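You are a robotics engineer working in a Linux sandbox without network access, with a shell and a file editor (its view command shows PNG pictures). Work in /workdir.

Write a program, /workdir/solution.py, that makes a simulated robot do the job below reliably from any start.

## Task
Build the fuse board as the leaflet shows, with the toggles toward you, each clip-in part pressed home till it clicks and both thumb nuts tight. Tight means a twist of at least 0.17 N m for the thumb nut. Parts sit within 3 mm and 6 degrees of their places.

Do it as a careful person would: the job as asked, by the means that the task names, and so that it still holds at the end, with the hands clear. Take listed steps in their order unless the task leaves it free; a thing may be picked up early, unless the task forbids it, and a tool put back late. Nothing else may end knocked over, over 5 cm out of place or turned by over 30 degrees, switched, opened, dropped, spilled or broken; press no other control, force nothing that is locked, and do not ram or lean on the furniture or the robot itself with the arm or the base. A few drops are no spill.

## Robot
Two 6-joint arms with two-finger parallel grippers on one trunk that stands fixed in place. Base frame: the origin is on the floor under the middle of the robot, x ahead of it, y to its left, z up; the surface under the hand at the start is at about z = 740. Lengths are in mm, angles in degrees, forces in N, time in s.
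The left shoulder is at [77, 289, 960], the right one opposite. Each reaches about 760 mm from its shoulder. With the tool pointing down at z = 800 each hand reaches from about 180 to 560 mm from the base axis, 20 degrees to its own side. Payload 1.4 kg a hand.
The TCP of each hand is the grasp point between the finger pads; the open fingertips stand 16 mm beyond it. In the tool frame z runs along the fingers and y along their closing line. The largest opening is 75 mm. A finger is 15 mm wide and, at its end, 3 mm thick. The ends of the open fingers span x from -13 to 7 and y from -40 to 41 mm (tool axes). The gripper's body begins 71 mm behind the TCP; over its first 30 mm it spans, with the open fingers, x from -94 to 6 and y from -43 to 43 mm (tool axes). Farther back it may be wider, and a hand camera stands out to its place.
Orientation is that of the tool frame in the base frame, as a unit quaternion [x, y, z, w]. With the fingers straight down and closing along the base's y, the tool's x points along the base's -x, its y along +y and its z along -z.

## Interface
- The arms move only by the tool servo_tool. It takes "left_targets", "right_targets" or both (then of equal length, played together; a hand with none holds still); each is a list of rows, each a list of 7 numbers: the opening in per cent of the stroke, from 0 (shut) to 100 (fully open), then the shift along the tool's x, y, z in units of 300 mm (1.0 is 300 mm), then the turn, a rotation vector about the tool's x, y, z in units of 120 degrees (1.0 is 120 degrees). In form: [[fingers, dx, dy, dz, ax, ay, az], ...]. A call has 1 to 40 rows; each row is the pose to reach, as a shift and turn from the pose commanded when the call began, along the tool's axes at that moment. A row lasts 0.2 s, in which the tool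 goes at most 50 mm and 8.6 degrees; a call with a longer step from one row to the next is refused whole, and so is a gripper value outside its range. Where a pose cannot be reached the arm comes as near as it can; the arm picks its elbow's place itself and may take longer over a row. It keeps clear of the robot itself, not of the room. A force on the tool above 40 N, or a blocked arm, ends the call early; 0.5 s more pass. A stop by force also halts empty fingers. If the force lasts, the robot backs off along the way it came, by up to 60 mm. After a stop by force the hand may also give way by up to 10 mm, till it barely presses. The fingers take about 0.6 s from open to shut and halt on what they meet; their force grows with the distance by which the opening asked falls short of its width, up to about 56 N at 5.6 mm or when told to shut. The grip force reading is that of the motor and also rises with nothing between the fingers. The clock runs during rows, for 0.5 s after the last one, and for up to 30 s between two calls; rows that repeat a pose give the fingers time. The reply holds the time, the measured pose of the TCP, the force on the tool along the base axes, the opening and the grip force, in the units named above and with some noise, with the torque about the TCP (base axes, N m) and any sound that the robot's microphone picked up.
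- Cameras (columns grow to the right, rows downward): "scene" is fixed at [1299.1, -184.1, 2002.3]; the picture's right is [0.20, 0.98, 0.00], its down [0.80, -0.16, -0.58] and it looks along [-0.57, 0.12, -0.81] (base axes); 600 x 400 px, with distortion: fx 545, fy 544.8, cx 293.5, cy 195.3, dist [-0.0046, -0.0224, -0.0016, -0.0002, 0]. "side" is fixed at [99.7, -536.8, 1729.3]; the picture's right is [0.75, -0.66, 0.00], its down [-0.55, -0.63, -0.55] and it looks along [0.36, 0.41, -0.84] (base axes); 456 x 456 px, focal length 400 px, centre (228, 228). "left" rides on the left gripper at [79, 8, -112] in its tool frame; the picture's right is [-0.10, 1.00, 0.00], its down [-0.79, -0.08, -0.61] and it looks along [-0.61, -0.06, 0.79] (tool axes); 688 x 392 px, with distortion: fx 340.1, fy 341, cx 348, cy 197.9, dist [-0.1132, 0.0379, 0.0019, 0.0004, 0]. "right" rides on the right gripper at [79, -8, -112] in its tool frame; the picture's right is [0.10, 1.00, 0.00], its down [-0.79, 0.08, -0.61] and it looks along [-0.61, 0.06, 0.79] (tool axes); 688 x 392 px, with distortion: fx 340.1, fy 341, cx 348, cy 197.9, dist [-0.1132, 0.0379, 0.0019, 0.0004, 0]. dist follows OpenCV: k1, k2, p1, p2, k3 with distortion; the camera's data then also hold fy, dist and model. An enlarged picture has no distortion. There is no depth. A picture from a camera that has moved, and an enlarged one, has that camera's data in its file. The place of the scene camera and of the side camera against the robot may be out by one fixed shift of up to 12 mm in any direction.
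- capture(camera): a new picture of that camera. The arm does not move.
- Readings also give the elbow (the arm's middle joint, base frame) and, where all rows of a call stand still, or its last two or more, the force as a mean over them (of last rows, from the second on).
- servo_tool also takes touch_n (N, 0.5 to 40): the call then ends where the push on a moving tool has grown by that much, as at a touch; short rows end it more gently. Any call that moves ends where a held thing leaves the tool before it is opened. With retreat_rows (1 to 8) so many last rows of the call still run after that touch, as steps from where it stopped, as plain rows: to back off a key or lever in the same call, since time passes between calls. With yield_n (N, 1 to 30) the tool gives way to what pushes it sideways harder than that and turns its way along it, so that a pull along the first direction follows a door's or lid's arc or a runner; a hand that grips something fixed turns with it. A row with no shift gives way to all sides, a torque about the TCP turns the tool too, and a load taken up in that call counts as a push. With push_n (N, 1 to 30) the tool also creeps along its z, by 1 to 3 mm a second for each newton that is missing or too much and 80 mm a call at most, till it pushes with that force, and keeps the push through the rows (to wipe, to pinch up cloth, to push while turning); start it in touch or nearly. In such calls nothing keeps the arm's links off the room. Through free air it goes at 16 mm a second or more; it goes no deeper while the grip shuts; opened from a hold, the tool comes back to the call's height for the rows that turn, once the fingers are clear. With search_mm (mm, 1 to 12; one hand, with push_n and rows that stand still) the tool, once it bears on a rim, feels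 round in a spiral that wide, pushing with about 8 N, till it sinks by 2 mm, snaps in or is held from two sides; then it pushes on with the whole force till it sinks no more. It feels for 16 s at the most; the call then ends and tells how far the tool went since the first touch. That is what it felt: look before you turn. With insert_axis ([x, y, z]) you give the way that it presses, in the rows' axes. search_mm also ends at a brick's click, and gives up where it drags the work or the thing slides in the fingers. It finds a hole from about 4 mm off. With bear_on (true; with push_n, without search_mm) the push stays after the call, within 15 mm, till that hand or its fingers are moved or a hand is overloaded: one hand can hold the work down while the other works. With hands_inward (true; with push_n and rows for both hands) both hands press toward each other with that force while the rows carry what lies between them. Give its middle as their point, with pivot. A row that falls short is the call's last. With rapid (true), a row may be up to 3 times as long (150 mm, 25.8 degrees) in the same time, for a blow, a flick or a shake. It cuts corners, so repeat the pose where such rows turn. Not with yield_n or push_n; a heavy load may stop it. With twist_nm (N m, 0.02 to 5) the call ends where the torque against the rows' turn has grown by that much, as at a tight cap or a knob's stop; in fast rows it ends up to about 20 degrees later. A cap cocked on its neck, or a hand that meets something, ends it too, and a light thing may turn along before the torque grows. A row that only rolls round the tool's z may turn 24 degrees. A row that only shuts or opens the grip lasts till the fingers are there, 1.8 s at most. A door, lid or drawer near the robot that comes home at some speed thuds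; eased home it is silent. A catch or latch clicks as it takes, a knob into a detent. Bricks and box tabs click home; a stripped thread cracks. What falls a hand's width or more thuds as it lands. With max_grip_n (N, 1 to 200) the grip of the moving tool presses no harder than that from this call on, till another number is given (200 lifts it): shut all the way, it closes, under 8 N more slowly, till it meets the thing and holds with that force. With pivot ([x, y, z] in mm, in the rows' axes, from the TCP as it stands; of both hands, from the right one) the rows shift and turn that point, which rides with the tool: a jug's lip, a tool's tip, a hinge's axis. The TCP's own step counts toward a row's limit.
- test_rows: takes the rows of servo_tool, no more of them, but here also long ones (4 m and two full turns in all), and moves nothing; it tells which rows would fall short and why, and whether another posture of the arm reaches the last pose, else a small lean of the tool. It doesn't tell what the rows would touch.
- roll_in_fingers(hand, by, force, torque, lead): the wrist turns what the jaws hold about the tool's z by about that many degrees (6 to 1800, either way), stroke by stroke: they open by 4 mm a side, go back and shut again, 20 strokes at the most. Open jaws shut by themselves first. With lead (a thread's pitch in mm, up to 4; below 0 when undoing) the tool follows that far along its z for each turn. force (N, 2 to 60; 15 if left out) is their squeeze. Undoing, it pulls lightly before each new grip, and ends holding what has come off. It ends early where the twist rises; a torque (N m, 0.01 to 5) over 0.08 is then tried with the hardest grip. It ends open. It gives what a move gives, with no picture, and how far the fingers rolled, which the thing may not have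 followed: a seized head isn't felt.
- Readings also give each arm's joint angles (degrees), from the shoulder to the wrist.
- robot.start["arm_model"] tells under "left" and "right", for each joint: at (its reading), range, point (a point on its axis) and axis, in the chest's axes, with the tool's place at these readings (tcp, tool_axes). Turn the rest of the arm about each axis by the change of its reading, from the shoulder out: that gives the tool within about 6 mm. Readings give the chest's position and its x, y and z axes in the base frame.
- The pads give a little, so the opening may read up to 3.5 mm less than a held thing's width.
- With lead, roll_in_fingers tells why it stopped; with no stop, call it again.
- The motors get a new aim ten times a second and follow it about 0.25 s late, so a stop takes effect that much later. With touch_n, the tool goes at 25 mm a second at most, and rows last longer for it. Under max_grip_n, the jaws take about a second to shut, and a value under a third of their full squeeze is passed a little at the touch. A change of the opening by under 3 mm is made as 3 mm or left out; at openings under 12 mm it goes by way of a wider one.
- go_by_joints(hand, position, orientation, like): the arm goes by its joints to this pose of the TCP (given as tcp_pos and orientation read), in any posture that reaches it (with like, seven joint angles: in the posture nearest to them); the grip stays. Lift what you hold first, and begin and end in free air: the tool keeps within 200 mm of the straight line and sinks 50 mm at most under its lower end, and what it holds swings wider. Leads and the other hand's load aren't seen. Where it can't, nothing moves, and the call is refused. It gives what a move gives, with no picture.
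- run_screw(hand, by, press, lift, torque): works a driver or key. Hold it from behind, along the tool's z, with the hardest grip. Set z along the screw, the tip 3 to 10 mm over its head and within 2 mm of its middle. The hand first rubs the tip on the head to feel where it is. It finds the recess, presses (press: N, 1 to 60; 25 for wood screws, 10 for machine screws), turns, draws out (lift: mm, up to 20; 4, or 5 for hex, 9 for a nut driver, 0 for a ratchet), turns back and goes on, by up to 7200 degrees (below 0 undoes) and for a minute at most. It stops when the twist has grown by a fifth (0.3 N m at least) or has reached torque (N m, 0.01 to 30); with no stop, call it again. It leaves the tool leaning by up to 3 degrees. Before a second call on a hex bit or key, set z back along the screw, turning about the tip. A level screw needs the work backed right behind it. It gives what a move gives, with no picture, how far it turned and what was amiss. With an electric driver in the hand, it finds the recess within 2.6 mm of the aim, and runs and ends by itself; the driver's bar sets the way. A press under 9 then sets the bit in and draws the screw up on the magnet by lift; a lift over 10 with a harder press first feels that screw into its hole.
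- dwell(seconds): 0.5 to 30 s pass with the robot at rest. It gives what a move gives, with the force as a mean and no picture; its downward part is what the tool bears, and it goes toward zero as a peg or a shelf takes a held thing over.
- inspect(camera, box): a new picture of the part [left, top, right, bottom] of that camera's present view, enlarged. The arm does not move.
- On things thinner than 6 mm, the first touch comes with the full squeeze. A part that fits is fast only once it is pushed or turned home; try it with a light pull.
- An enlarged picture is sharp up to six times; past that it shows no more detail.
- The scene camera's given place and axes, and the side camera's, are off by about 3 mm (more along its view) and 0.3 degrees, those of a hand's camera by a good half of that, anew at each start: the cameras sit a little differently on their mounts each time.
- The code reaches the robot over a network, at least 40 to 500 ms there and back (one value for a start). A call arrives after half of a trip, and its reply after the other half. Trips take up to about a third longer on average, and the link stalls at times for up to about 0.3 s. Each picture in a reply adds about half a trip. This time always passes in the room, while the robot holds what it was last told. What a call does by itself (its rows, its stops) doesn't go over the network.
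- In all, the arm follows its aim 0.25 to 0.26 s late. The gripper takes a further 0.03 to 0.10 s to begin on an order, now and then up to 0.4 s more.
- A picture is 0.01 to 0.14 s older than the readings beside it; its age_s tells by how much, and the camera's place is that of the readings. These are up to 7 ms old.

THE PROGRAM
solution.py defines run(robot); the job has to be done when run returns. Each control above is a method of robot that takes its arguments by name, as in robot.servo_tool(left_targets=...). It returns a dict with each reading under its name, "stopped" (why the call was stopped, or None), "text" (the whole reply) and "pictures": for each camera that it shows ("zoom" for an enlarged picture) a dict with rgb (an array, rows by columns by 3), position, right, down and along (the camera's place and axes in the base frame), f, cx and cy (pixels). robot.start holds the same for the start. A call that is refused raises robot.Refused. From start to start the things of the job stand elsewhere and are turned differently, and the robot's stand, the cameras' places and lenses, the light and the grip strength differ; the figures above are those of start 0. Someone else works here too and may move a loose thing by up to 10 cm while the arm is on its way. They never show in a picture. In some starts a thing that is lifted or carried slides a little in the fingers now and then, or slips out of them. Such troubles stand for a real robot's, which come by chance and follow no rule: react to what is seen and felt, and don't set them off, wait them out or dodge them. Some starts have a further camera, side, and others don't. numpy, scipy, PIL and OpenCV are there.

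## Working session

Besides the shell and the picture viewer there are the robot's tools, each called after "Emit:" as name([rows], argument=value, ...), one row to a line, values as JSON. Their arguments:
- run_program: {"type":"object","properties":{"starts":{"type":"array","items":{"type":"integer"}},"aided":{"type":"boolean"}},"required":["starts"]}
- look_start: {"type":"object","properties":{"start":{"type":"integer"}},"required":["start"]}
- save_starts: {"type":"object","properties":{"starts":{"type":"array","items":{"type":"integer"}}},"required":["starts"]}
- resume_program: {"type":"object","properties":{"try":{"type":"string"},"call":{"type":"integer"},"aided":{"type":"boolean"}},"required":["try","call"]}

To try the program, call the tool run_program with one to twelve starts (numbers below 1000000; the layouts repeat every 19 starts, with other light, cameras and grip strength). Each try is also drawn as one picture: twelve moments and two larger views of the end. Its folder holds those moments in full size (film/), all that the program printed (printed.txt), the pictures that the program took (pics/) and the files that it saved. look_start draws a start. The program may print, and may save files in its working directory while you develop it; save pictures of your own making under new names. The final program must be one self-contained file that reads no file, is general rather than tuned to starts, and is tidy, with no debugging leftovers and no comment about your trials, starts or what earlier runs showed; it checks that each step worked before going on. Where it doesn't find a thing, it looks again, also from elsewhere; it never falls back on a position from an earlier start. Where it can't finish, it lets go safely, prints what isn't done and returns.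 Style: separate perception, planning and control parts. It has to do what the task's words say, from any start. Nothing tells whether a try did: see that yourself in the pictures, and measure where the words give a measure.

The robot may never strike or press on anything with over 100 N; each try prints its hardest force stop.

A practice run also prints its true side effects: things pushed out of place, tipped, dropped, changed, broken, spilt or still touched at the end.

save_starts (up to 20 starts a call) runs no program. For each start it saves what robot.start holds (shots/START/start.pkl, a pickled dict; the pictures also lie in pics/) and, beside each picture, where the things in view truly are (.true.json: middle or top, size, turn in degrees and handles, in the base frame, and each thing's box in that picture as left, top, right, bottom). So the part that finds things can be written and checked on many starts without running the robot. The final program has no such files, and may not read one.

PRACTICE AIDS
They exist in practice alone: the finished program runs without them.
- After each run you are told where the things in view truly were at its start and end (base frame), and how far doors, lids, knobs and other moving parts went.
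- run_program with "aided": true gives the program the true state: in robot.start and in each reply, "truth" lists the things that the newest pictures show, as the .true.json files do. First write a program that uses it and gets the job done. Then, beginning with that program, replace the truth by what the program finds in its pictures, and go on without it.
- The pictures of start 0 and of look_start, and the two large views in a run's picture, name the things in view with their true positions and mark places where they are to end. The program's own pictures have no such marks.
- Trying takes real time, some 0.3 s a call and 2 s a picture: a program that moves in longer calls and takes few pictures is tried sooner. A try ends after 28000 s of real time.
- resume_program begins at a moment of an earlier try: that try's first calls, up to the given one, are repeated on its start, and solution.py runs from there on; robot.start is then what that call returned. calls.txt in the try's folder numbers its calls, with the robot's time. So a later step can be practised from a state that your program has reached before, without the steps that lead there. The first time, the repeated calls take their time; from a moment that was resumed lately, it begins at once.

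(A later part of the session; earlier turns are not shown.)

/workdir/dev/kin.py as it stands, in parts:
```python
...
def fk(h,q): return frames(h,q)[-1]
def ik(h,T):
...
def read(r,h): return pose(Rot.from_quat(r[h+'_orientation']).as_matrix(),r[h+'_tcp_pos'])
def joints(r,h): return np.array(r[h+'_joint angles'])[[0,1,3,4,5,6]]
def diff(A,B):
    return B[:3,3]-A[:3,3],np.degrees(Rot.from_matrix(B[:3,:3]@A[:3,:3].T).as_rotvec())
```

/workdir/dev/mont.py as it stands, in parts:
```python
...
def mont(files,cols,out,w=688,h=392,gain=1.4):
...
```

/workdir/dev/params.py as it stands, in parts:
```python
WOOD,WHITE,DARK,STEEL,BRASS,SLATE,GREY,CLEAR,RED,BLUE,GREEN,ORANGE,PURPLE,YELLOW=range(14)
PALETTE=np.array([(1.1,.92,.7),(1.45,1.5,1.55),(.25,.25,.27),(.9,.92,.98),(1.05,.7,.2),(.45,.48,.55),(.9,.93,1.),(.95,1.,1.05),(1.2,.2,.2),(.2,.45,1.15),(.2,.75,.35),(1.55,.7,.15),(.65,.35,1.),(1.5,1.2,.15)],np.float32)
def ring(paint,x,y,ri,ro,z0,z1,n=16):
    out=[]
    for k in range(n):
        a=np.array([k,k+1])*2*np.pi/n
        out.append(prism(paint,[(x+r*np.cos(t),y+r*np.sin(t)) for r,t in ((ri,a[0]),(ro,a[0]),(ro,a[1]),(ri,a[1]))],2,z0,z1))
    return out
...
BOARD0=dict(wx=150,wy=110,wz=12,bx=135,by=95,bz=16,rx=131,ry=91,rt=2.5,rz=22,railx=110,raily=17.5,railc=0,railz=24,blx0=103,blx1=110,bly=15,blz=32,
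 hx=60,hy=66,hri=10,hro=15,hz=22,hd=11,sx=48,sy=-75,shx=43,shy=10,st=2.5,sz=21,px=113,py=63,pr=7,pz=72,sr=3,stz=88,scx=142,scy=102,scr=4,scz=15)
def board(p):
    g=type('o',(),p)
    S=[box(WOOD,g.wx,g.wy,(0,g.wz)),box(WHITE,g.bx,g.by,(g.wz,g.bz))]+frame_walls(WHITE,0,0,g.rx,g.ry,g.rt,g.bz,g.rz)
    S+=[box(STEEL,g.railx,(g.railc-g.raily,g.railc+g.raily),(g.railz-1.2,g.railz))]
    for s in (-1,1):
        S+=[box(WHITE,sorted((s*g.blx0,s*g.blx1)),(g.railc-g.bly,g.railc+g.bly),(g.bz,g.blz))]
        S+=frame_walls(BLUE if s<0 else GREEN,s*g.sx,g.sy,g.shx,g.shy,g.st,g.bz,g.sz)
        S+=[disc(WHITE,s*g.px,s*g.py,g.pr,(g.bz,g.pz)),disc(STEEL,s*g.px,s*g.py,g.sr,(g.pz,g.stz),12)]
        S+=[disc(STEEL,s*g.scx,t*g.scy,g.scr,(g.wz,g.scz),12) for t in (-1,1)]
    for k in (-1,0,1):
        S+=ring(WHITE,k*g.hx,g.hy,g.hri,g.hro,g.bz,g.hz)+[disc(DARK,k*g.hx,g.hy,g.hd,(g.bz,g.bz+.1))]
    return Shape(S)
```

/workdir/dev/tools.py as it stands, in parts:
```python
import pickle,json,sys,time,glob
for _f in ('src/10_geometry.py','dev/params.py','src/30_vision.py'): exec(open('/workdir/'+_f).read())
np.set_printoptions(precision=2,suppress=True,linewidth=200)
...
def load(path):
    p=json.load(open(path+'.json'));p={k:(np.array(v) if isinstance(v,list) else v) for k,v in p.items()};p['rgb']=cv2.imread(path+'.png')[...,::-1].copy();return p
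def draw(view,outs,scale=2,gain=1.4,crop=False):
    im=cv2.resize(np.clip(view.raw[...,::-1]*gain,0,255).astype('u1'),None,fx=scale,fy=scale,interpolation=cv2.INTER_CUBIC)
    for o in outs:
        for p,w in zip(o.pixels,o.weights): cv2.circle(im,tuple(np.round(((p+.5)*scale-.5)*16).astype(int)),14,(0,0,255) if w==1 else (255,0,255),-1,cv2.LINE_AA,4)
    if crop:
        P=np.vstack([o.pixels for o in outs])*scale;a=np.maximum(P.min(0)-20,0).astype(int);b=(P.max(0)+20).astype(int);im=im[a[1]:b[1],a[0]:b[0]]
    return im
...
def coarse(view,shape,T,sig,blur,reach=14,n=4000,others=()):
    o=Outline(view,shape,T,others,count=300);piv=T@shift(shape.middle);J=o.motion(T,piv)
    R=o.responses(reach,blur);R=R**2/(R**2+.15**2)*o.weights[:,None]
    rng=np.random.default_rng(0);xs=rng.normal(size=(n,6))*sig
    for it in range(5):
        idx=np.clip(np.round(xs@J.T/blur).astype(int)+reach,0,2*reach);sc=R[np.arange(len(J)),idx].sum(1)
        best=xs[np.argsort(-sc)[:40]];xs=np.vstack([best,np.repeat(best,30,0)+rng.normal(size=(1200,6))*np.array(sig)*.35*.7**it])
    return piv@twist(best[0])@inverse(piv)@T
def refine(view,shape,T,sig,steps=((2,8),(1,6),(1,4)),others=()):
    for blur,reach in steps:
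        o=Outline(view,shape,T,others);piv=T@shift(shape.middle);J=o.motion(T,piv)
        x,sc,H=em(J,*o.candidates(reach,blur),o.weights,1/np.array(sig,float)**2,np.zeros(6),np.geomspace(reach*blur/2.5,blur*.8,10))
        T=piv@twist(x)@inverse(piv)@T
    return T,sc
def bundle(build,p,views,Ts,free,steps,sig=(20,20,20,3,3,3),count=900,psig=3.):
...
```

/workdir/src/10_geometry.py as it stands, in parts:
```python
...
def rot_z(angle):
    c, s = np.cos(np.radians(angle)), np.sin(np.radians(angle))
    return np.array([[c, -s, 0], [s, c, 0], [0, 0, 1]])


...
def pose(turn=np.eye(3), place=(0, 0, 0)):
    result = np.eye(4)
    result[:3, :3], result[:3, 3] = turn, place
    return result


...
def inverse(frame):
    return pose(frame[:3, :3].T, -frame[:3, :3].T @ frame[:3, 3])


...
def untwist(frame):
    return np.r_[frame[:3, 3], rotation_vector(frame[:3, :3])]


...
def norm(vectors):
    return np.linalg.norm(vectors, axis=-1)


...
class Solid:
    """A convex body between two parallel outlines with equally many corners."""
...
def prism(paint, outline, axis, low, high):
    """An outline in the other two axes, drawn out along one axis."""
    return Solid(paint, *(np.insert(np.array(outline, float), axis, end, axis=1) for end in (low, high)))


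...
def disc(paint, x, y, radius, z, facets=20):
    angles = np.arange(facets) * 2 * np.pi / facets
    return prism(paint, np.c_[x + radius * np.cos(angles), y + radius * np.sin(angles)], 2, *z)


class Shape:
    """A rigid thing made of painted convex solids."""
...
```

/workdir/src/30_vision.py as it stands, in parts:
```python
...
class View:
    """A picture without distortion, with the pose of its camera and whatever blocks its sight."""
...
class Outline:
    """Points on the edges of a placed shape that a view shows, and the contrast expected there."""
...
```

```bash
cd /workdir; cat > dev/fric.py <<'E'
exec(open('dev/kin.py').read());exec(open('dev/base.py').read())
np.set_printoptions(precision=2,suppress=True,linewidth=220)
def jac(h,q):
    T=fk(h,q);return np.array([np.r_[diff(T,fk(h,q+d*1e-3))]/1e-3 for d in np.eye(6)]).T
L=pickle.load(open('runs/005_start0/log.pkl','rb'))
G=[e for e in L if e[0] in('go','dwell')][-91:]
prev=None;E=[];TAU=[]
for k,e in enumerate(G):
    h=e[1];qc=ik(h,e[2]);q=joints(e[3],h);J=jac(h,q)
    F=np.array(e[3].get(h+'_mean force',e[3][h+'_ft_force']));M=np.array(e[3][h+'_wrist_torque'])
    tau=J[:3].T@F*180/np.pi/1000+J[3:].T@M
    if prev is not None and (k<22 or 46<k<62): print(e[0][0],'dq',q-prev,'err',qc-q,'tau',tau)
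    prev=q;E.append(qc-q);TAU.append(tau)
E=np.array(E);TAU=np.array(TAU)
for a,b in ((0,45),(46,91)):
  for j in range(6): print(j,np.polyfit(E[a:b,j],TAU[a:b,j],1),np.corrcoef(E[a:b,j],TAU[a:b,j])[0,1].round(2),np.percentile(E[a:b,j],[0,10,50,90,100]))
E
python3 dev/fric.py
```

```text
d dq [ 0.1  0.   0.  -0.1  0.   0.1] err [ 0.33 -0.51 -0.7  -1.06  1.1   0.92] tau [-0.16  0.41  0.37  0.17  0.04 -0.07]
g dq [-0.4 -0.1  0.   0.9 -0.2  0.4] err [-0.15 -0.65 -0.66  1.24 -0.45  0.82] tau [ 0.3   0.39  0.28  0.02 -0.08  0.  ]
g dq [ 0.   0.  -0.2  0.8  0.  -1. ] err [-0.35 -1.39 -1.31  1.05 -0.43 -0.69] tau [ 0.14  0.76  0.63  0.14 -0.05  0.04]
g dq [ 0.   0.  -0.1  0.   1.   2.6] err [-0.4  -1.49 -0.72 -0.7   1.08  0.6 ] tau [ 0.08  0.65  0.33 -0.04 -0.11  0.02]
g dq [-2.2 -1.6 -0.1 -0.3 -0.2 -1.2] err [-0.13 -1.52 -0.8  -0.7  -0.88 -0.57] tau [ 0.17  0.43 -0.19 -0.4  -0.07  0.12]
g dq [4.7 0.1 0.  3.5 0.1 0.2] err [-0.   -0.84 -1.01  0.73 -0.12  0.57] tau [ 0.01  0.59  0.63  0.22  0.02 -0.05]
g dq [-2.6 -0.1  0.  -2.3 -2.7 -2.8] err [-0.03 -1.28 -0.46 -0.83 -1.16 -0.67] tau [ 0.12  0.23 -0.35 -0.45  0.    0.12]
g dq [ 0.2  0.1  0.  -0.1  0.3  0. ] err [ 0.21 -0.67 -0.73 -0.76  1.06 -0.14] tau [-0.03  0.35 -0.02 -0.19  0.    0.01]
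g dq [ 0.7  0.1  0.  -1.6  1.6  0.1] err [ 0.18  1.06 -0.31 -0.99  0.85 -0.22] tau [-0.03  0.02  0.4   0.43 -0.1  -0.02]
d dq [0. 0. 0. 0. 0. 0.] err [ 0.18  1.06 -0.31 -0.99  0.85 -0.22] tau [-0.13 -0.03  0.36  0.41 -0.02 -0.06]
g dq [ 0.2 -0.1  0.   0.1 -1.7  0. ] err [ 0.26 -0.8   0.29  0.51 -1.41  0.34] tau [-0.07 -0.37 -1.04 -0.83  0.1   0.03]
g dq [-0.4  0.  -0.4 -0.7  0.3  0. ] err [-0.16  0.54 -1.21 -0.97  1.19 -0.12] tau [ 0.17  0.66  1.37  1.03 -0.13 -0.1 ]
g dq [ 0.1  0.  -0.3  0.4  2.1  0. ] err [-0.08  1.03 -1.58  1.36  1.14  0.39] tau [-0.14  0.96  1.68  1.11 -0.05 -0.12]
g dq [-0.8  0.1 -0.1  1.4 -0.9 -2.4] err [-0.33  0.92  0.43  1.24 -1.1  -0.76] tau [ 0.1  -0.01  0.19  0.18 -0.02  0.04]
g dq [ 0.3 -0.1  0.2  0.  -2.5  0.1] err [ 0.07 -0.17  0.75 -0.16 -1.17 -0.  ] tau [-0.01 -0.52 -1.07 -0.75  0.12  0.01]
g dq [ 0.8  0.1  0.  -0.1  1.7  4.2] err [ 0.27  0.85 -0.67 -0.45  1.28  0.79] tau [-0.19  0.42  1.03  0.8   0.02 -0.12]
g dq [ 0.   0.   0.   0.   1.3 -6.7] err [ 0.26  0.43 -0.12 -0.97  1.2  -0.67] tau [-0.03  0.23  0.62  0.5  -0.07 -0.03]
g dq [-0.3 -0.1 -0.1  0.  -1.   7.9] err [-0.46  0.3  -1.35  0.21 -1.21  0.77] tau [ 0.06  0.75  1.26  0.84  0.09 -0.1 ]
d dq [-0.1  0.   0.   0.   0.   0. ] err [-0.36  0.3  -1.35  0.21 -1.21  0.77] tau [ 0.11  0.62  1.02  0.67  0.01 -0.05]
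g dq [-0.1  0.1  0.9  0.  -0.7 -5.8] err [-0.24  0.84  0.39  0.31 -0.96 -0.56] tau [ 0.1  -0.69 -0.84 -0.42  0.04  0.09]
g dq [ 1.3  0.  -0.1  0.1  0.2  5.5] err [ 0.34  0.06 -1.42 -0.26  0.21  1.04] tau [-0.13  0.54  0.91  0.6   0.08 -0.09]
d dq [ 0.  -0.1  0.1 -0.1  0.1 -0.1] err [-0.   -1.15  0.83 -1.06  1.32 -0.61] tau [ 0.2  -0.28 -1.23 -0.8  -0.17  0.03]
g dq [-1.5  0.1 -0.1  1.8 -1.9  0.1] err [-0.14 -0.46  0.37  1.   -1.08  0.92] tau [ 0.11 -0.06 -0.38 -0.34 -0.01 -0.02]
g dq [ 1.1 -0.4  0.4 -0.2 -1.3  0.3] err [ 0.55 -1.42  1.01 -0.39 -0.84  1.03] tau [-0.12 -0.23 -1.18 -0.84  0.21 -0.11]
g dq [ 0.2  0.1  0.   0.7 -1.4 -1.7] err [ 0.55 -1.   -0.53  1.09 -1.22 -0.59] tau [-0.12  0.18  0.01 -0.25  0.14 -0.01]
g dq [ 0.  -1.1  0.  -0.2  2.9  0. ] err [ 0.14 -1.04  0.36 -0.06  1.2  -0.24] tau [ 0.01 -0.01 -0.74 -0.64 -0.09  0.03]
g dq [-0.3  0.2 -1.2  5.2 -0.7  0.1] err [-0.23  0.46 -0.93  1.05 -1.3   0.21] tau [ 0.09  0.36  1.05  0.49 -0.03  0.02]
g dq [ 0.8 -0.1  0.  -2.7  0.7  0.3] err [ 0.46  0.19 -0.25 -1.2   1.11  0.75] tau [-0.09  0.24  0.56  0.35  0.06 -0.1 ]
g dq [-0.4  0.1  0.1 -0.5 -0.1 -0.1] err [-0.28  0.61  0.52 -1.08 -0.1   0.18] tau [ 0.11 -0.2  -0.11  0.18 -0.12  0.02]
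g dq [-1.2  0.  -0.1  0.   0.   3.7] err [-0.19 -0.1   0.65  0.05 -0.21  0.85] tau [ 0.22 -0.15 -0.33 -0.16 -0.12 -0.02]
d dq [0.  0.  0.1 0.  0.  0.1] err [-0.19 -0.1   0.55  0.05 -0.21  0.75] tau [ 0.12 -0.18 -0.37 -0.16 -0.07 -0.01]
g dq [ 0.8  0.   0.1 -0.1  1.8 -2. ] err [ 0.53  0.39  0.55 -0.52  1.27 -0.53] tau [-0.15 -0.19 -0.15  0.07  0.03  0.  ]
g dq [-0.2  0.   0.2 -2.4 -0.9  0. ] err [ 0.01 -0.03  0.65 -0.86 -1.12 -0.47] tau [-0.04 -0.32 -0.65 -0.25  0.06  0.04]
g dq [ 1.6  0.   0.6  1.4 -0.8  4. ] err [ 0.44  0.13  0.85  1.05 -1.2   0.71] tau [-0.06 -0.27 -0.35 -0.08  0.15 -0.12]
g dq [-1.4 -0.1  0.  -0.3 -2.2 -3. ] err [-0.23 -0.58  0.16 -0.78 -1.2  -0.71] tau [ 0.12 -0.06 -0.37 -0.26 -0.07  0.09]
g dq [-1.2  0.6  0.  -1.2  0.1 -1.3] err [-0.07  1.02  0.45 -0.64 -0.32 -0.45] tau [ 0.13 -0.27 -0.22  0.12 -0.15  0.1 ]
0 [-0.32  0.02] -0.75 [-0.48 -0.34  0.07  0.4   0.58]
1 [-0.01  0.21] -0.02 [-2.24 -1.35  0.15  0.9   1.06]
2 [-1.  -0.2] -0.88 [-1.58 -1.37 -0.49  0.54  0.9 ]
3 [-0.01  0.12] -0.01 [-1.68 -1.12 -0.3   1.31  1.69]
4 [-0.04 -0.01] -0.56 [-1.41 -1.19 -0.03  1.21  1.29]
5 [-0.07 -0.01] -0.65 [-0.81 -0.75 -0.    0.95  1.06]
0 [-0.34  0.05] -0.85 [-0.4  -0.29  0.05  0.55  0.58]
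1 [0.06 0.  ] 0.18 [-1.69 -1.24 -0.34  0.72  1.03]
2 [-0.89  0.02] -0.89 [-1.35 -0.93  0.36  0.84  1.06]
3 [ 0.03 -0.09] 0.07 [-1.2  -1.07  0.05  1.25  1.38]
4 [-0.05 -0.01] -0.48 [-1.35 -1.27 -0.21  1.23  1.42]
5 [-0.05 -0.  ] -0.73 [-0.87 -0.76  0.18  0.99  1.23]
```

```bash
cd /workdir; python3 - <<'E'
import re
s=open('dev/params.py').read()
s=s[:s.index('BOARD0')]+'''BOARD0=dict(wx=152,wy=108,wz=10,bx=135,by=95,bz=15,rx=131.5,ry=91.5,rt=2.5,rz=23,railx=109,raily=17.5,railc=0,railz=22.5,railt=1.5,blx0=101.4,blx1=109.4,bly=16,blz=28.6,
 hx=60,hy=68,hri=10.3,hro=14.5,hz=21,hd=11,sx=47.5,sy=-72,shx=43,shy=10.5,st=3,sz=19,px=112.5,py=64,pr=8,pz=61,sr=3,stz=77,scx=143,scy=99,scr=4.5,scz=11)
'''+s[s.index('def board'):].replace('g.railz-1.2','g.railz-g.railt')
open('dev/params.py','w').write(s)
E
cat > dev/fitboard.py <<'E'
exec(open('/workdir/dev/tools.py').read())
names=['004_start0/pics/001_zoom','004_start0/pics/004_zoom','004_start0/pics/010_left','004_start0/pics/011_zoom','004_start0/pics/016_left','004_start0/pics/088_right','004_start0/pics/089_zoom','003_start0/pics/002_left','003_start0/pics/004_left','003_start0/pics/010_left','003_start0/pics/018_left','002_start0/pics/009_zoom']
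F=sorted(f[14:-4] for f in glob.glob('/workdir/runs/005_start0/pics/*.png') if '/000_' not in f)
print(F)
names+=F[:10]+F[11:19]
views=[View(load('/workdir/runs/'+n)) for n in names]
B=board(BOARD0);T0=pose(rot_z(-89.7),(483,-5,743));Ts=[]
for n,v in zip(names,views):
    if 'zoom' in n and Ts and norm(v.frame[:3,3]-views[len(Ts)-1].frame[:3,3])<3: T=Ts[-1];T=v.frame@inverse(views[len(Ts)-1].frame)@T
    else: T=coarse(v,B,T0,[8,8,8,1.5,1.5,1.5],4);T=coarse(v,B,T,[3,3,3,.7,.7,.7],2)
    T,sc=refine(v,B,T,[10,10,10,3,3,3]);Ts.append(T)
p=BOARD0
free=[k for k in p if k not in('bx','bz','hd')]
for it in range(2):
    p,Ts=bundle(board,p,views,Ts,free,[(1,4)]*3,psig=.3)
pickle.dump((p,Ts,names),open('/workdir/dev/board.pkl','wb'))
B=board(p)
for n,T in zip(names,Ts): print(n,untwist(inverse(T0)@T))
mont([draw(views[i],[Outline(views[i],B,Ts[i],count=1200)]) for i in (13,25)],1,'/workdir/dev/a.png',1376,784,1)
E
python3 dev/fitboard.py
```

```text
['005_start0/pics/004_left', '005_start0/pics/005_zoom', '005_start0/pics/010_left', '005_start0/pics/011_zoom', '005_start0/pics/015_left', '005_start0/pics/016_zoom', '005_start0/pics/021_left', '005_start0/pics/022_zoom', '005_start0/pics/027_left', '005_start0/pics/028_zoom', '005_start0/pics/033_left', '005_start0/pics/040_right', '005_start0/pics/041_zoom', '005_start0/pics/046_right', '005_start0/pics/047_zoom', '005_start0/pics/052_right', '005_start0/pics/053_zoom', '005_start0/pics/058_right', '005_start0/pics/059_zoom', '005_start0/pics/063_zoom', '005_start0/pics/068_zoom', '005_start0/pics/073_zoom']
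score 0.60 wx=152.03(0.05) wy=108.19(0.07) wz=10.04(0.06) by=94.98(0.06) rx=130.74(0.04) ry=90.33(0.06) rt=0.19(0.04) rz=22.53(0.05) railx=108.26(0.17) raily=17.62(0.04) railc=0.12(0.05) railz=22.67(0.08) railt=5.14(0.11) blx0=101.42(0.07) blx1=108.73(0.08) bly=15.97(0.09) blz=29.07(0.10) hx=60.16(0.06) hy=68.29(0.06) hri=11.46(0.05) hro=14.76(0.05) hz=21.12(0.08) sx=47.45(0.04) sy=-72.04(0.05) shx=42.84(0.04) shy=10.52(0.02) st=2.74(0.03) sz=18.84(0.06) px=112.42(0.06) py=64.30(0.07) pr=8.08(0.04) pz=60.79(0.12) sr=2.21(0.05) stz=76.47(0.21) scx=143.08(0.09) scy=99.45(0.11) scr=4.52(0.07) scz=11.04(0.14)
score 0.60 wx=152.04(0.05) wy=108.23(0.07) wz=10.04(0.06) by=95.02(0.06) rx=130.74(0.04) ry=90.35(0.06) rt=0.19(0.04) rz=22.54(0.05) railx=108.20(0.18) raily=17.52(0.04) railc=0.26(0.05) railz=22.72(0.08) railt=7.30(0.10) blx0=101.42(0.07) blx1=108.70(0.08) bly=15.99(0.09) blz=29.06(0.10) hx=60.18(0.06) hy=68.30(0.07) hri=11.47(0.05) hro=14.73(0.05) hz=21.15(0.08) sx=47.44(0.04) sy=-72.08(0.05) shx=42.82(0.04) shy=10.53(0.02) st=2.76(0.03) sz=18.82(0.06) px=112.36(0.06) py=64.37(0.07) pr=8.08(0.04) pz=60.82(0.13) sr=2.17(0.05) stz=75.68(0.18) scx=143.17(0.09) scy=99.51(0.11) scr=4.48(0.06) scz=10.95(0.14)
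004_start0/pics/001_zoom [-0.07 -0.32  2.04  0.17  0.08 -0.11]
004_start0/pics/004_zoom [-3.88  3.98  0.65  0.06 -0.23 -0.16]
004_start0/pics/010_left [ 0.77  3.94 -1.66 -0.45 -1.27 -0.03]
004_start0/pics/011_zoom [ 1.01  1.67  0.59 -1.14 -1.25  0.13]
004_start0/pics/016_left [-0.32  4.05 -0.63 -0.09 -1.74  0.26]
004_start0/pics/088_right [-18.24   2.06   8.75   1.73   2.11   0.12]
004_start0/pics/089_zoom [-17.97   2.01   8.39   1.87   2.19   0.18]
003_start0/pics/002_left [-3.03  1.29 -2.13 -0.74 -0.68  0.42]
003_start0/pics/004_left [ 0.19  1.87 -2.72 -0.33 -1.06  0.22]
003_start0/pics/010_left [ 0.66 -1.78 -3.11 -1.19 -1.01  0.27]
003_start0/pics/018_left [ 5.3  -1.74 -2.35 -0.78 -1.77  0.18]
002_start0/pics/009_zoom [-0.54  1.74 -2.14 -0.85 -1.19  0.33]
005_start0/pics/004_left [-2.65  3.64  0.66 -1.29 -1.01  0.41]
005_start0/pics/005_zoom [-2.43  5.16 -0.47 -0.67 -1.1   0.34]
005_start0/pics/010_left [ 1.1   6.27  1.71  0.15 -1.44 -0.03]
005_start0/pics/011_zoom [ 1.11  6.    1.69  0.17 -1.46 -0.09]
005_start0/pics/015_left [ 1.8   2.59 -2.58 -0.23 -1.4   0.34]
005_start0/pics/016_zoom [ 3.2   2.06 -2.11 -1.39 -2.94  0.27]
005_start0/pics/021_left [-1.63  4.14 -2.1  -0.05 -1.49  0.17]
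005_start0/pics/022_zoom [-0.92  4.81 -3.39  0.19 -1.59  0.15]
005_start0/pics/027_left [-2.54  1.38 -3.08 -0.9  -1.71  0.34]
005_start0/pics/028_zoom [-2.83  1.79 -3.52 -0.88 -1.69  0.4 ]
005_start0/pics/040_right [-15.79   3.49   9.55   2.24   2.14   0.04]
005_start0/pics/041_zoom [-15.64   2.28  11.2    1.62   2.02   0.06]
005_start0/pics/046_right [-9.71  4.25  9.97  1.82  1.62  0.04]
005_start0/pics/047_zoom [-9.6   4.17  9.96  1.88  1.6   0.01]
005_start0/pics/052_right [-21.2   -0.99   9.84   1.31   3.05   0.32]
005_start0/pics/053_zoom [-20.96  -0.05   9.53   1.76   3.56   0.6 ]
005_start0/pics/058_right [-12.43   2.53   9.32   2.32   1.61   0.07]
005_start0/pics/059_zoom [-12.42   1.99  10.19   1.97   1.88   0.23]
```

View /workdir/dev/a.png

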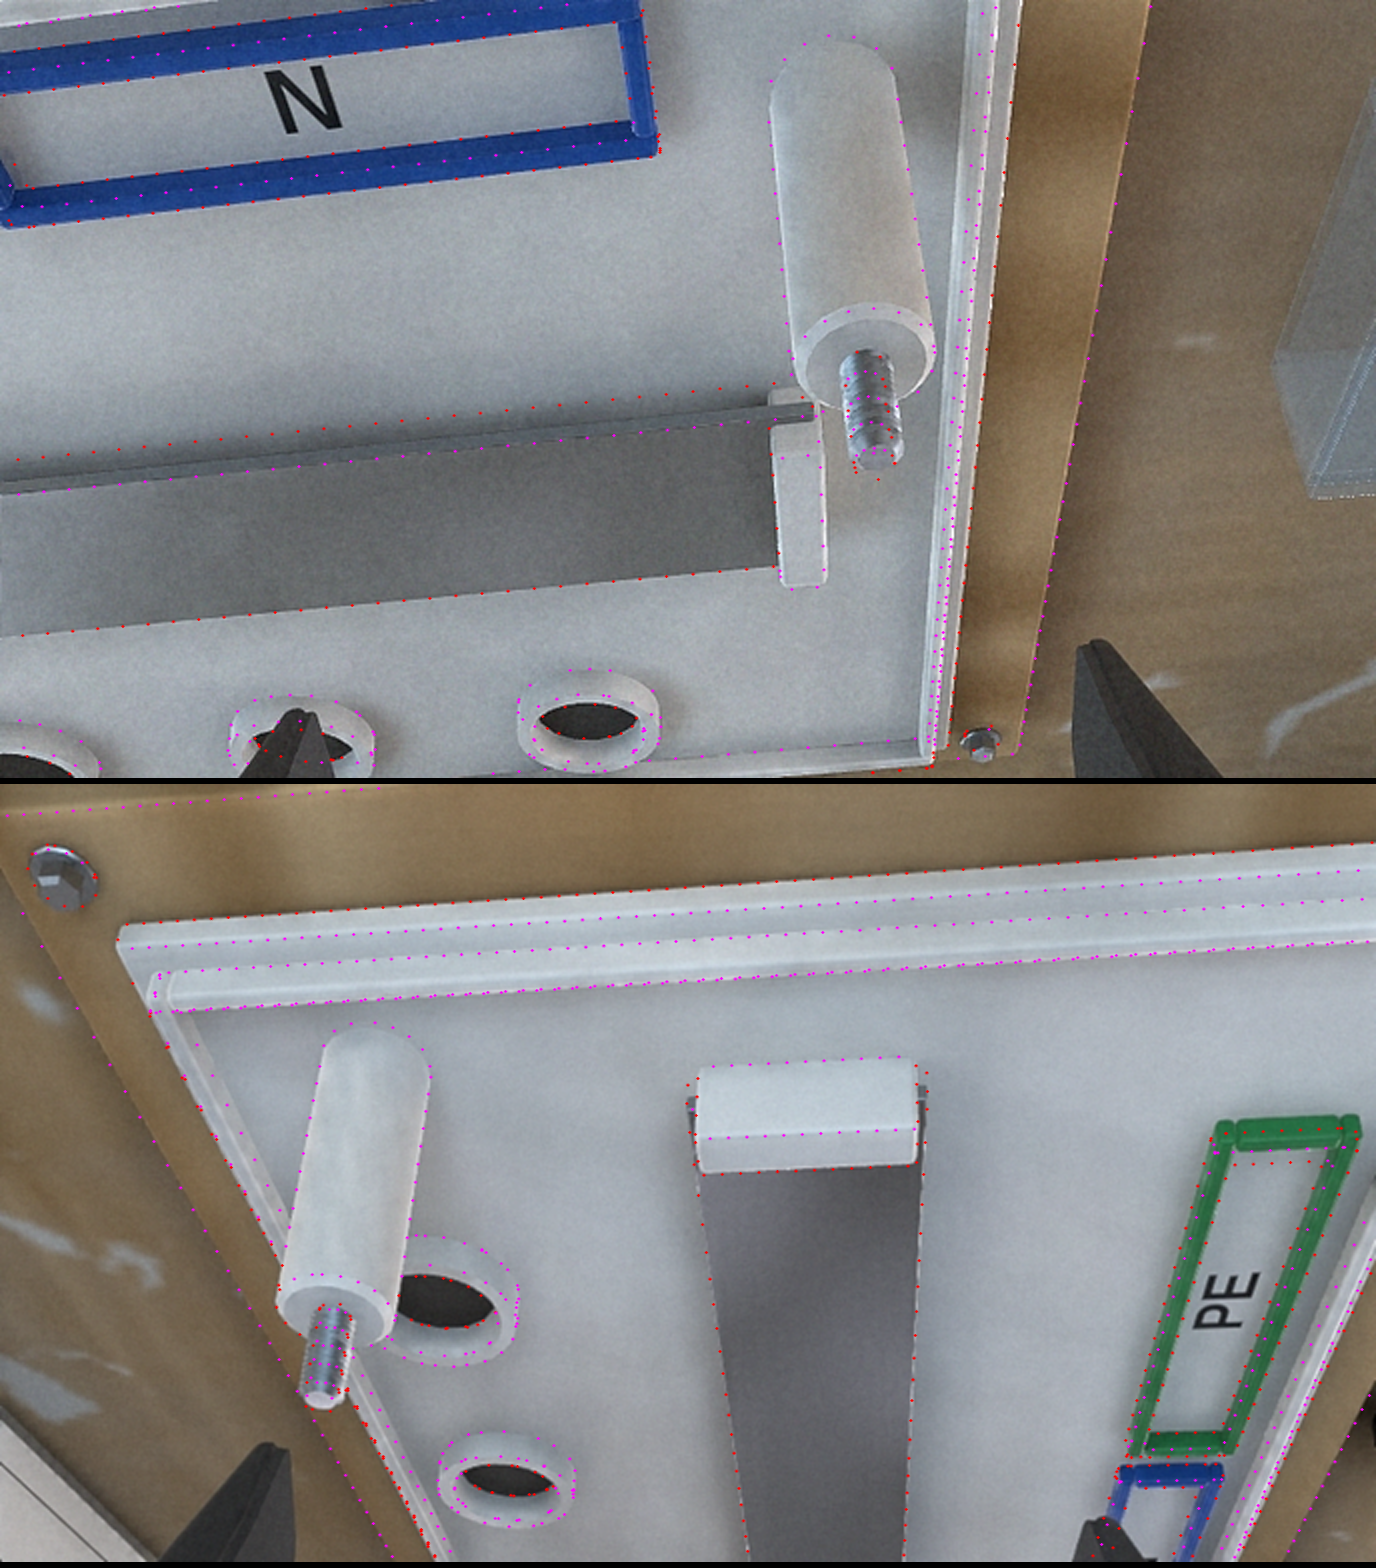

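```bash
cd /workdir; python3 - <<'E'
s=open('dev/params.py').read()
s=s[:s.index('def ring')]+'''
def ring(paint,x,y,prof,n=14):
    out=[]
    for k in range(n):
        a=np.array([k,k+1])*2*np.pi/n
        out.append(Solid(paint,*[[(x+r*np.cos(t),y+r*np.sin(t),z) for r,z in prof] for t in a]))
    return out
def cone(paint,x,y,r0,r1,z0,z1,n=20):
    a=np.arange(n)*2*np.pi/n
    return Solid(paint,*[np.c_[x+r*np.cos(a),y+r*np.sin(a),0*a+z] for r,z in ((r0,z0),(r1,z1))])
def frame_walls(paint,x,y,hx,hy,t,z0,z1):
    return [box(paint,(x-hx,x+hx),sorted((y+s*hy,y+s*(hy-t))),(z0,z1)) for s in (-1,1)]+[box(paint,sorted((x+s*hx,x+s*(hx-t))),(y-hy,y+hy),(z0,z1)) for s in (-1,1)]
BOARD0=dict(w0=-1,wx=152,wy=108.2,wz=10,bx=135,by=95,bz=15,rx=130.7,ry=90.5,rt=2,rz=22.5,railx=108.3,raily=17.5,railc=0,railz=22.6,railt=2.5,blx0=101.4,blx1=108.7,bly=16,blz=29,
 hx=60,hy=68.2,hri=10.4,hrc=12.5,hzc=18.5,hro=14.7,hz=21.1,hd=11,sxn=-47.5,sxp=48.5,sy=-72,shx=43,shy=10.5,st=2.8,sz=18.8,px=112.4,py=64.3,px2=-112.4,py2=-64.3,pr=8,pz=60.8,pr2=6,pz2=62.8,sr=2.9,stz=75,scx=143.1,scy=99.5,scr=4.5,scz=11)
def board(p):
    g=type('o',(),p)
    S=[box(WOOD,g.wx,g.wy,(g.w0,g.wz)),box(WHITE,g.bx,g.by,(g.wz,g.bz))]+frame_walls(WHITE,0,0,g.rx,g.ry,g.rt,g.bz,g.rz)
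    S+=[box(STEEL,g.railx,(g.railc-g.raily,g.railc+g.raily),(g.railz-g.railt,g.railz))]
    for s in (-1,1):
        S+=[box(WHITE,sorted((s*g.blx0,s*g.blx1)),(g.railc-g.bly,g.railc+g.bly),(g.bz,g.blz))]
        S+=frame_walls(BLUE if s<0 else GREEN,g.sxn if s<0 else g.sxp,g.sy,g.shx,g.shy,g.st,g.bz,g.sz)
        c=(g.px,g.py) if s>0 else (g.px2,g.py2)
        S+=[disc(WHITE,*c,g.pr,(g.bz,g.pz)),cone(WHITE,*c,g.pr,g.pr2,g.pz,g.pz2),disc(STEEL,*c,g.sr,(g.pz,g.stz),12)]
        S+=[disc(STEEL,s*g.scx,t*g.scy,g.scr,(g.wz,g.scz),12) for t in (-1,1)]
    for k in (-1,0,1):
        S+=ring(WHITE,k*g.hx,g.hy,[(g.hri,g.bz),(g.hro,g.bz),(g.hro,g.hz),(g.hrc,g.hz),(g.hri,g.hzc)])+[disc(DARK,k*g.hx,g.hy,g.hd,(g.bz,g.bz+.1))]
    return Shape(S)
def on_side(S):
    return S
MOD0=dict(w=8.9,L=42,slot=17.9,ch=1.5,fz=6,sh=44,ny=22.5,nz=66,tw=7.9,ty0=-19.5,ty1=1,lw=6.2,ly0=-14,ly1=-5.5,ly2=-15.5,ly3=-11,lz=73,scy=32,scr=3.3,hw=4,hz0=18,hz1=28)
def module(p,col=ORANGE,poles=1):
    g=type('o',(),p)
    S=[box(WHITE,g.w,g.L,(g.fz,g.sh)),box(WHITE,g.w,g.ny,(g.sh,g.nz)),box(col,g.tw,(g.ty0,g.ty1),(g.nz,g.nz+.2)),prism(col,[(g.ly0,g.nz),(g.ly1,g.nz),(g.ly3,g.lz),(g.ly2,g.lz-1.5)],0,-g.lw,g.lw)]
    for s in (-1,1):
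        S+=[prism(WHITE,[(s*g.L,0),(s*g.L,g.fz),(s*g.slot,g.fz),(s*g.slot,g.ch),(s*(g.slot+g.ch),0)],0,-g.w,g.w)]
        for x in ((0,) if poles==1 else (-9,9)):
            S+=[disc(DARK,x,s*g.scy,g.scr,(g.sh,g.sh+.1),14),disc(STEEL,x,s*g.scy,g.scr*.74,(g.sh,g.sh+.2),14),box(DARK,(x-g.hw,x+g.hw),sorted((s*g.L,s*(g.L+.1))),(g.hz0,g.hz1))]
    return Shape(S)
STOP0=dict(w=5,L=24,slot=17.9,ch=1.5,fz=6,h=36)
def stop(p):
    g=type('o',(),p)
    return Shape([box(SLATE,g.w,g.L,(g.fz,g.h))]+[prism(SLATE,[(s*g.L,0),(s*g.L,g.fz),(s*g.slot,g.fz),(s*g.slot,g.ch),(s*(g.slot+g.ch),0)],0,-g.w,g.w) for s in (-1,1)])
BAR0=dict(L=40,w=7,h=15,bl=36,bw=4.5,bh=23,pitch=9.7,hw=1.8,h0=17,h1=21,sr=2.5,sh=24)
def bar(p,col=GREEN):
    g=type('o',(),p)
    S=[box(col,g.L,g.w,(0,g.h)),box(BRASS,g.bl,g.bw,(g.h,g.bh))]
    for k in range(-3,4): S+=[box(DARK,(k*g.pitch-g.hw,k*g.pitch+g.hw),g.bw+.1,(g.h0,g.h1)),disc(STEEL,k*g.pitch,0,g.sr,(g.bh,g.sh),8)]
    return Shape(S)
GROM0=dict(r0=10,z0=6,r=14,z=16,r1=10.3,z1=19,r2=7,z2=22,r3=4,z3=25)
def grommet(p):
    g=type('o',(),p)
    return Shape([disc(DARK,0,0,g.r0,(0,g.z0)),disc(DARK,0,0,g.r,(g.z0,g.z)),disc(DARK,0,0,g.r1,(g.z,g.z1)),disc(DARK,0,0,g.r2,(g.z1,g.z2)),disc(DARK,0,0,g.r3,(g.z2,g.z3))])
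NUT0=dict(r=12,h=12,rh=3)
def nut(p):
    g=type('o',(),p)
    return Shape([disc(BRASS,0,0,g.r,(0,g.h)),disc(DARK,0,0,g.rh,(-.1,g.h+.1),12)])
HOOD0=dict(x=135,y=95,h=50,t=2.5,wx=91,wy0=-23.5,wy1=23.5,hx0=-50,hx1=50,hy0=50,hy1=62,hy2=-62,hy3=-50,hz=64,px=112.4,py=64.3,pr=4.5)
def hood(p):
    g=type('o',(),p);z=(g.h-g.t,g.h)
    S=frame_walls(WHITE,0,0,g.x,g.y,2.5,0,g.h)+[box(WHITE,g.x,(g.wy1,g.y),z),box(WHITE,g.x,(-g.y,g.wy0),z),box(WHITE,(g.wx,g.x),g.y,z),box(WHITE,(-g.x,-g.wx),g.y,z)]
    S+=[box(GREY,(g.hx0,g.hx1),(g.hy0,g.hy1),(g.h,g.hz)),box(GREY,(g.hx0,g.hx1),(g.hy2,g.hy3),(g.h,g.hz))]+[disc(DARK,s*g.px,s*g.py,g.pr,(g.h,g.h+.1),14) for s in (-1,1)]
    return Shape(S)
COVER0=dict(x=95,y=27,h=22)
def cover(p):
    g=type('o',(),p)
    return Shape([box(CLEAR,g.x,g.y,(0,g.h))])
'''
open('dev/params.py','w').write(s)
E
sed -i "s/not in('bx','bz','hd')/not in('bx','bz','hd','railt','rt','sr')/; s/^for n,T in zip(names,Ts): print.*//; s/^print(F)//; s/for i in (13,25)\],1,'\/workdir\/dev\/a.png',1376,784,1/for i in (0,19,27,29)],2,'\/workdir\/dev\/a.png',1000,570,1/" dev/fitboard.py; python3 dev/fitboard.py
```

```text
score 0.62 w0=-1.47(0.20) wx=151.99(0.05) wy=107.84(0.07) wz=9.74(0.06) by=94.71(0.06) rx=130.98(0.04) ry=91.05(0.06) rz=20.70(0.05) railx=108.16(0.17) raily=17.53(0.03) railc=-0.20(0.06) railz=22.58(0.08) blx0=101.33(0.07) blx1=108.80(0.08) bly=15.99(0.09) blz=28.55(0.10) hx=60.05(0.06) hy=68.03(0.07) hri=10.75(0.06) hrc=11.87(0.06) hzc=18.75(0.15) hro=14.83(0.05) hz=20.75(0.08) sxn=-46.08(0.07) sxp=50.13(0.07) sy=-71.96(0.05) shx=43.56(0.04) shy=10.50(0.02) st=2.77(0.03) sz=18.77(0.06) px=112.05(0.07) py=64.01(0.09) px2=-112.19(0.08) py2=-64.03(0.09) pr=8.11(0.03) pz=60.30(0.11) pr2=6.81(0.08) pz2=61.69(0.13) stz=74.53(0.17) scx=143.11(0.09) scy=99.20(0.11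) scr=4.47(0.07) scz=10.42(0.14)
score 0.62 w0=-1.56(0.20) wx=151.97(0.05) wy=107.83(0.07) wz=9.73(0.06) by=94.70(0.06) rx=130.98(0.04) ry=91.06(0.06) rz=20.64(0.05) railx=108.15(0.18) raily=17.53(0.03) railc=-0.19(0.06) railz=22.54(0.08) blx0=101.31(0.07) blx1=108.77(0.07) bly=15.98(0.09) blz=28.52(0.10) hx=60.04(0.06) hy=68.01(0.07) hri=10.73(0.06) hrc=11.89(0.06) hzc=18.79(0.14) hro=14.88(0.05) hz=20.74(0.08) sxn=-46.07(0.07) sxp=50.12(0.07) sy=-71.95(0.05) shx=43.57(0.04) shy=10.50(0.02) st=2.78(0.03) sz=18.75(0.06) px=112.02(0.07) py=64.05(0.09) px2=-112.19(0.08) py2=-63.97(0.09) pr=8.12(0.03) pz=60.29(0.11) pr2=6.83(0.08) pz2=61.66(0.13) stz=74.53(0.17) scx=143.15(0.09) scy=99.17(0.11) scr=4.52(0.07) scz=10.43(0.14)
```

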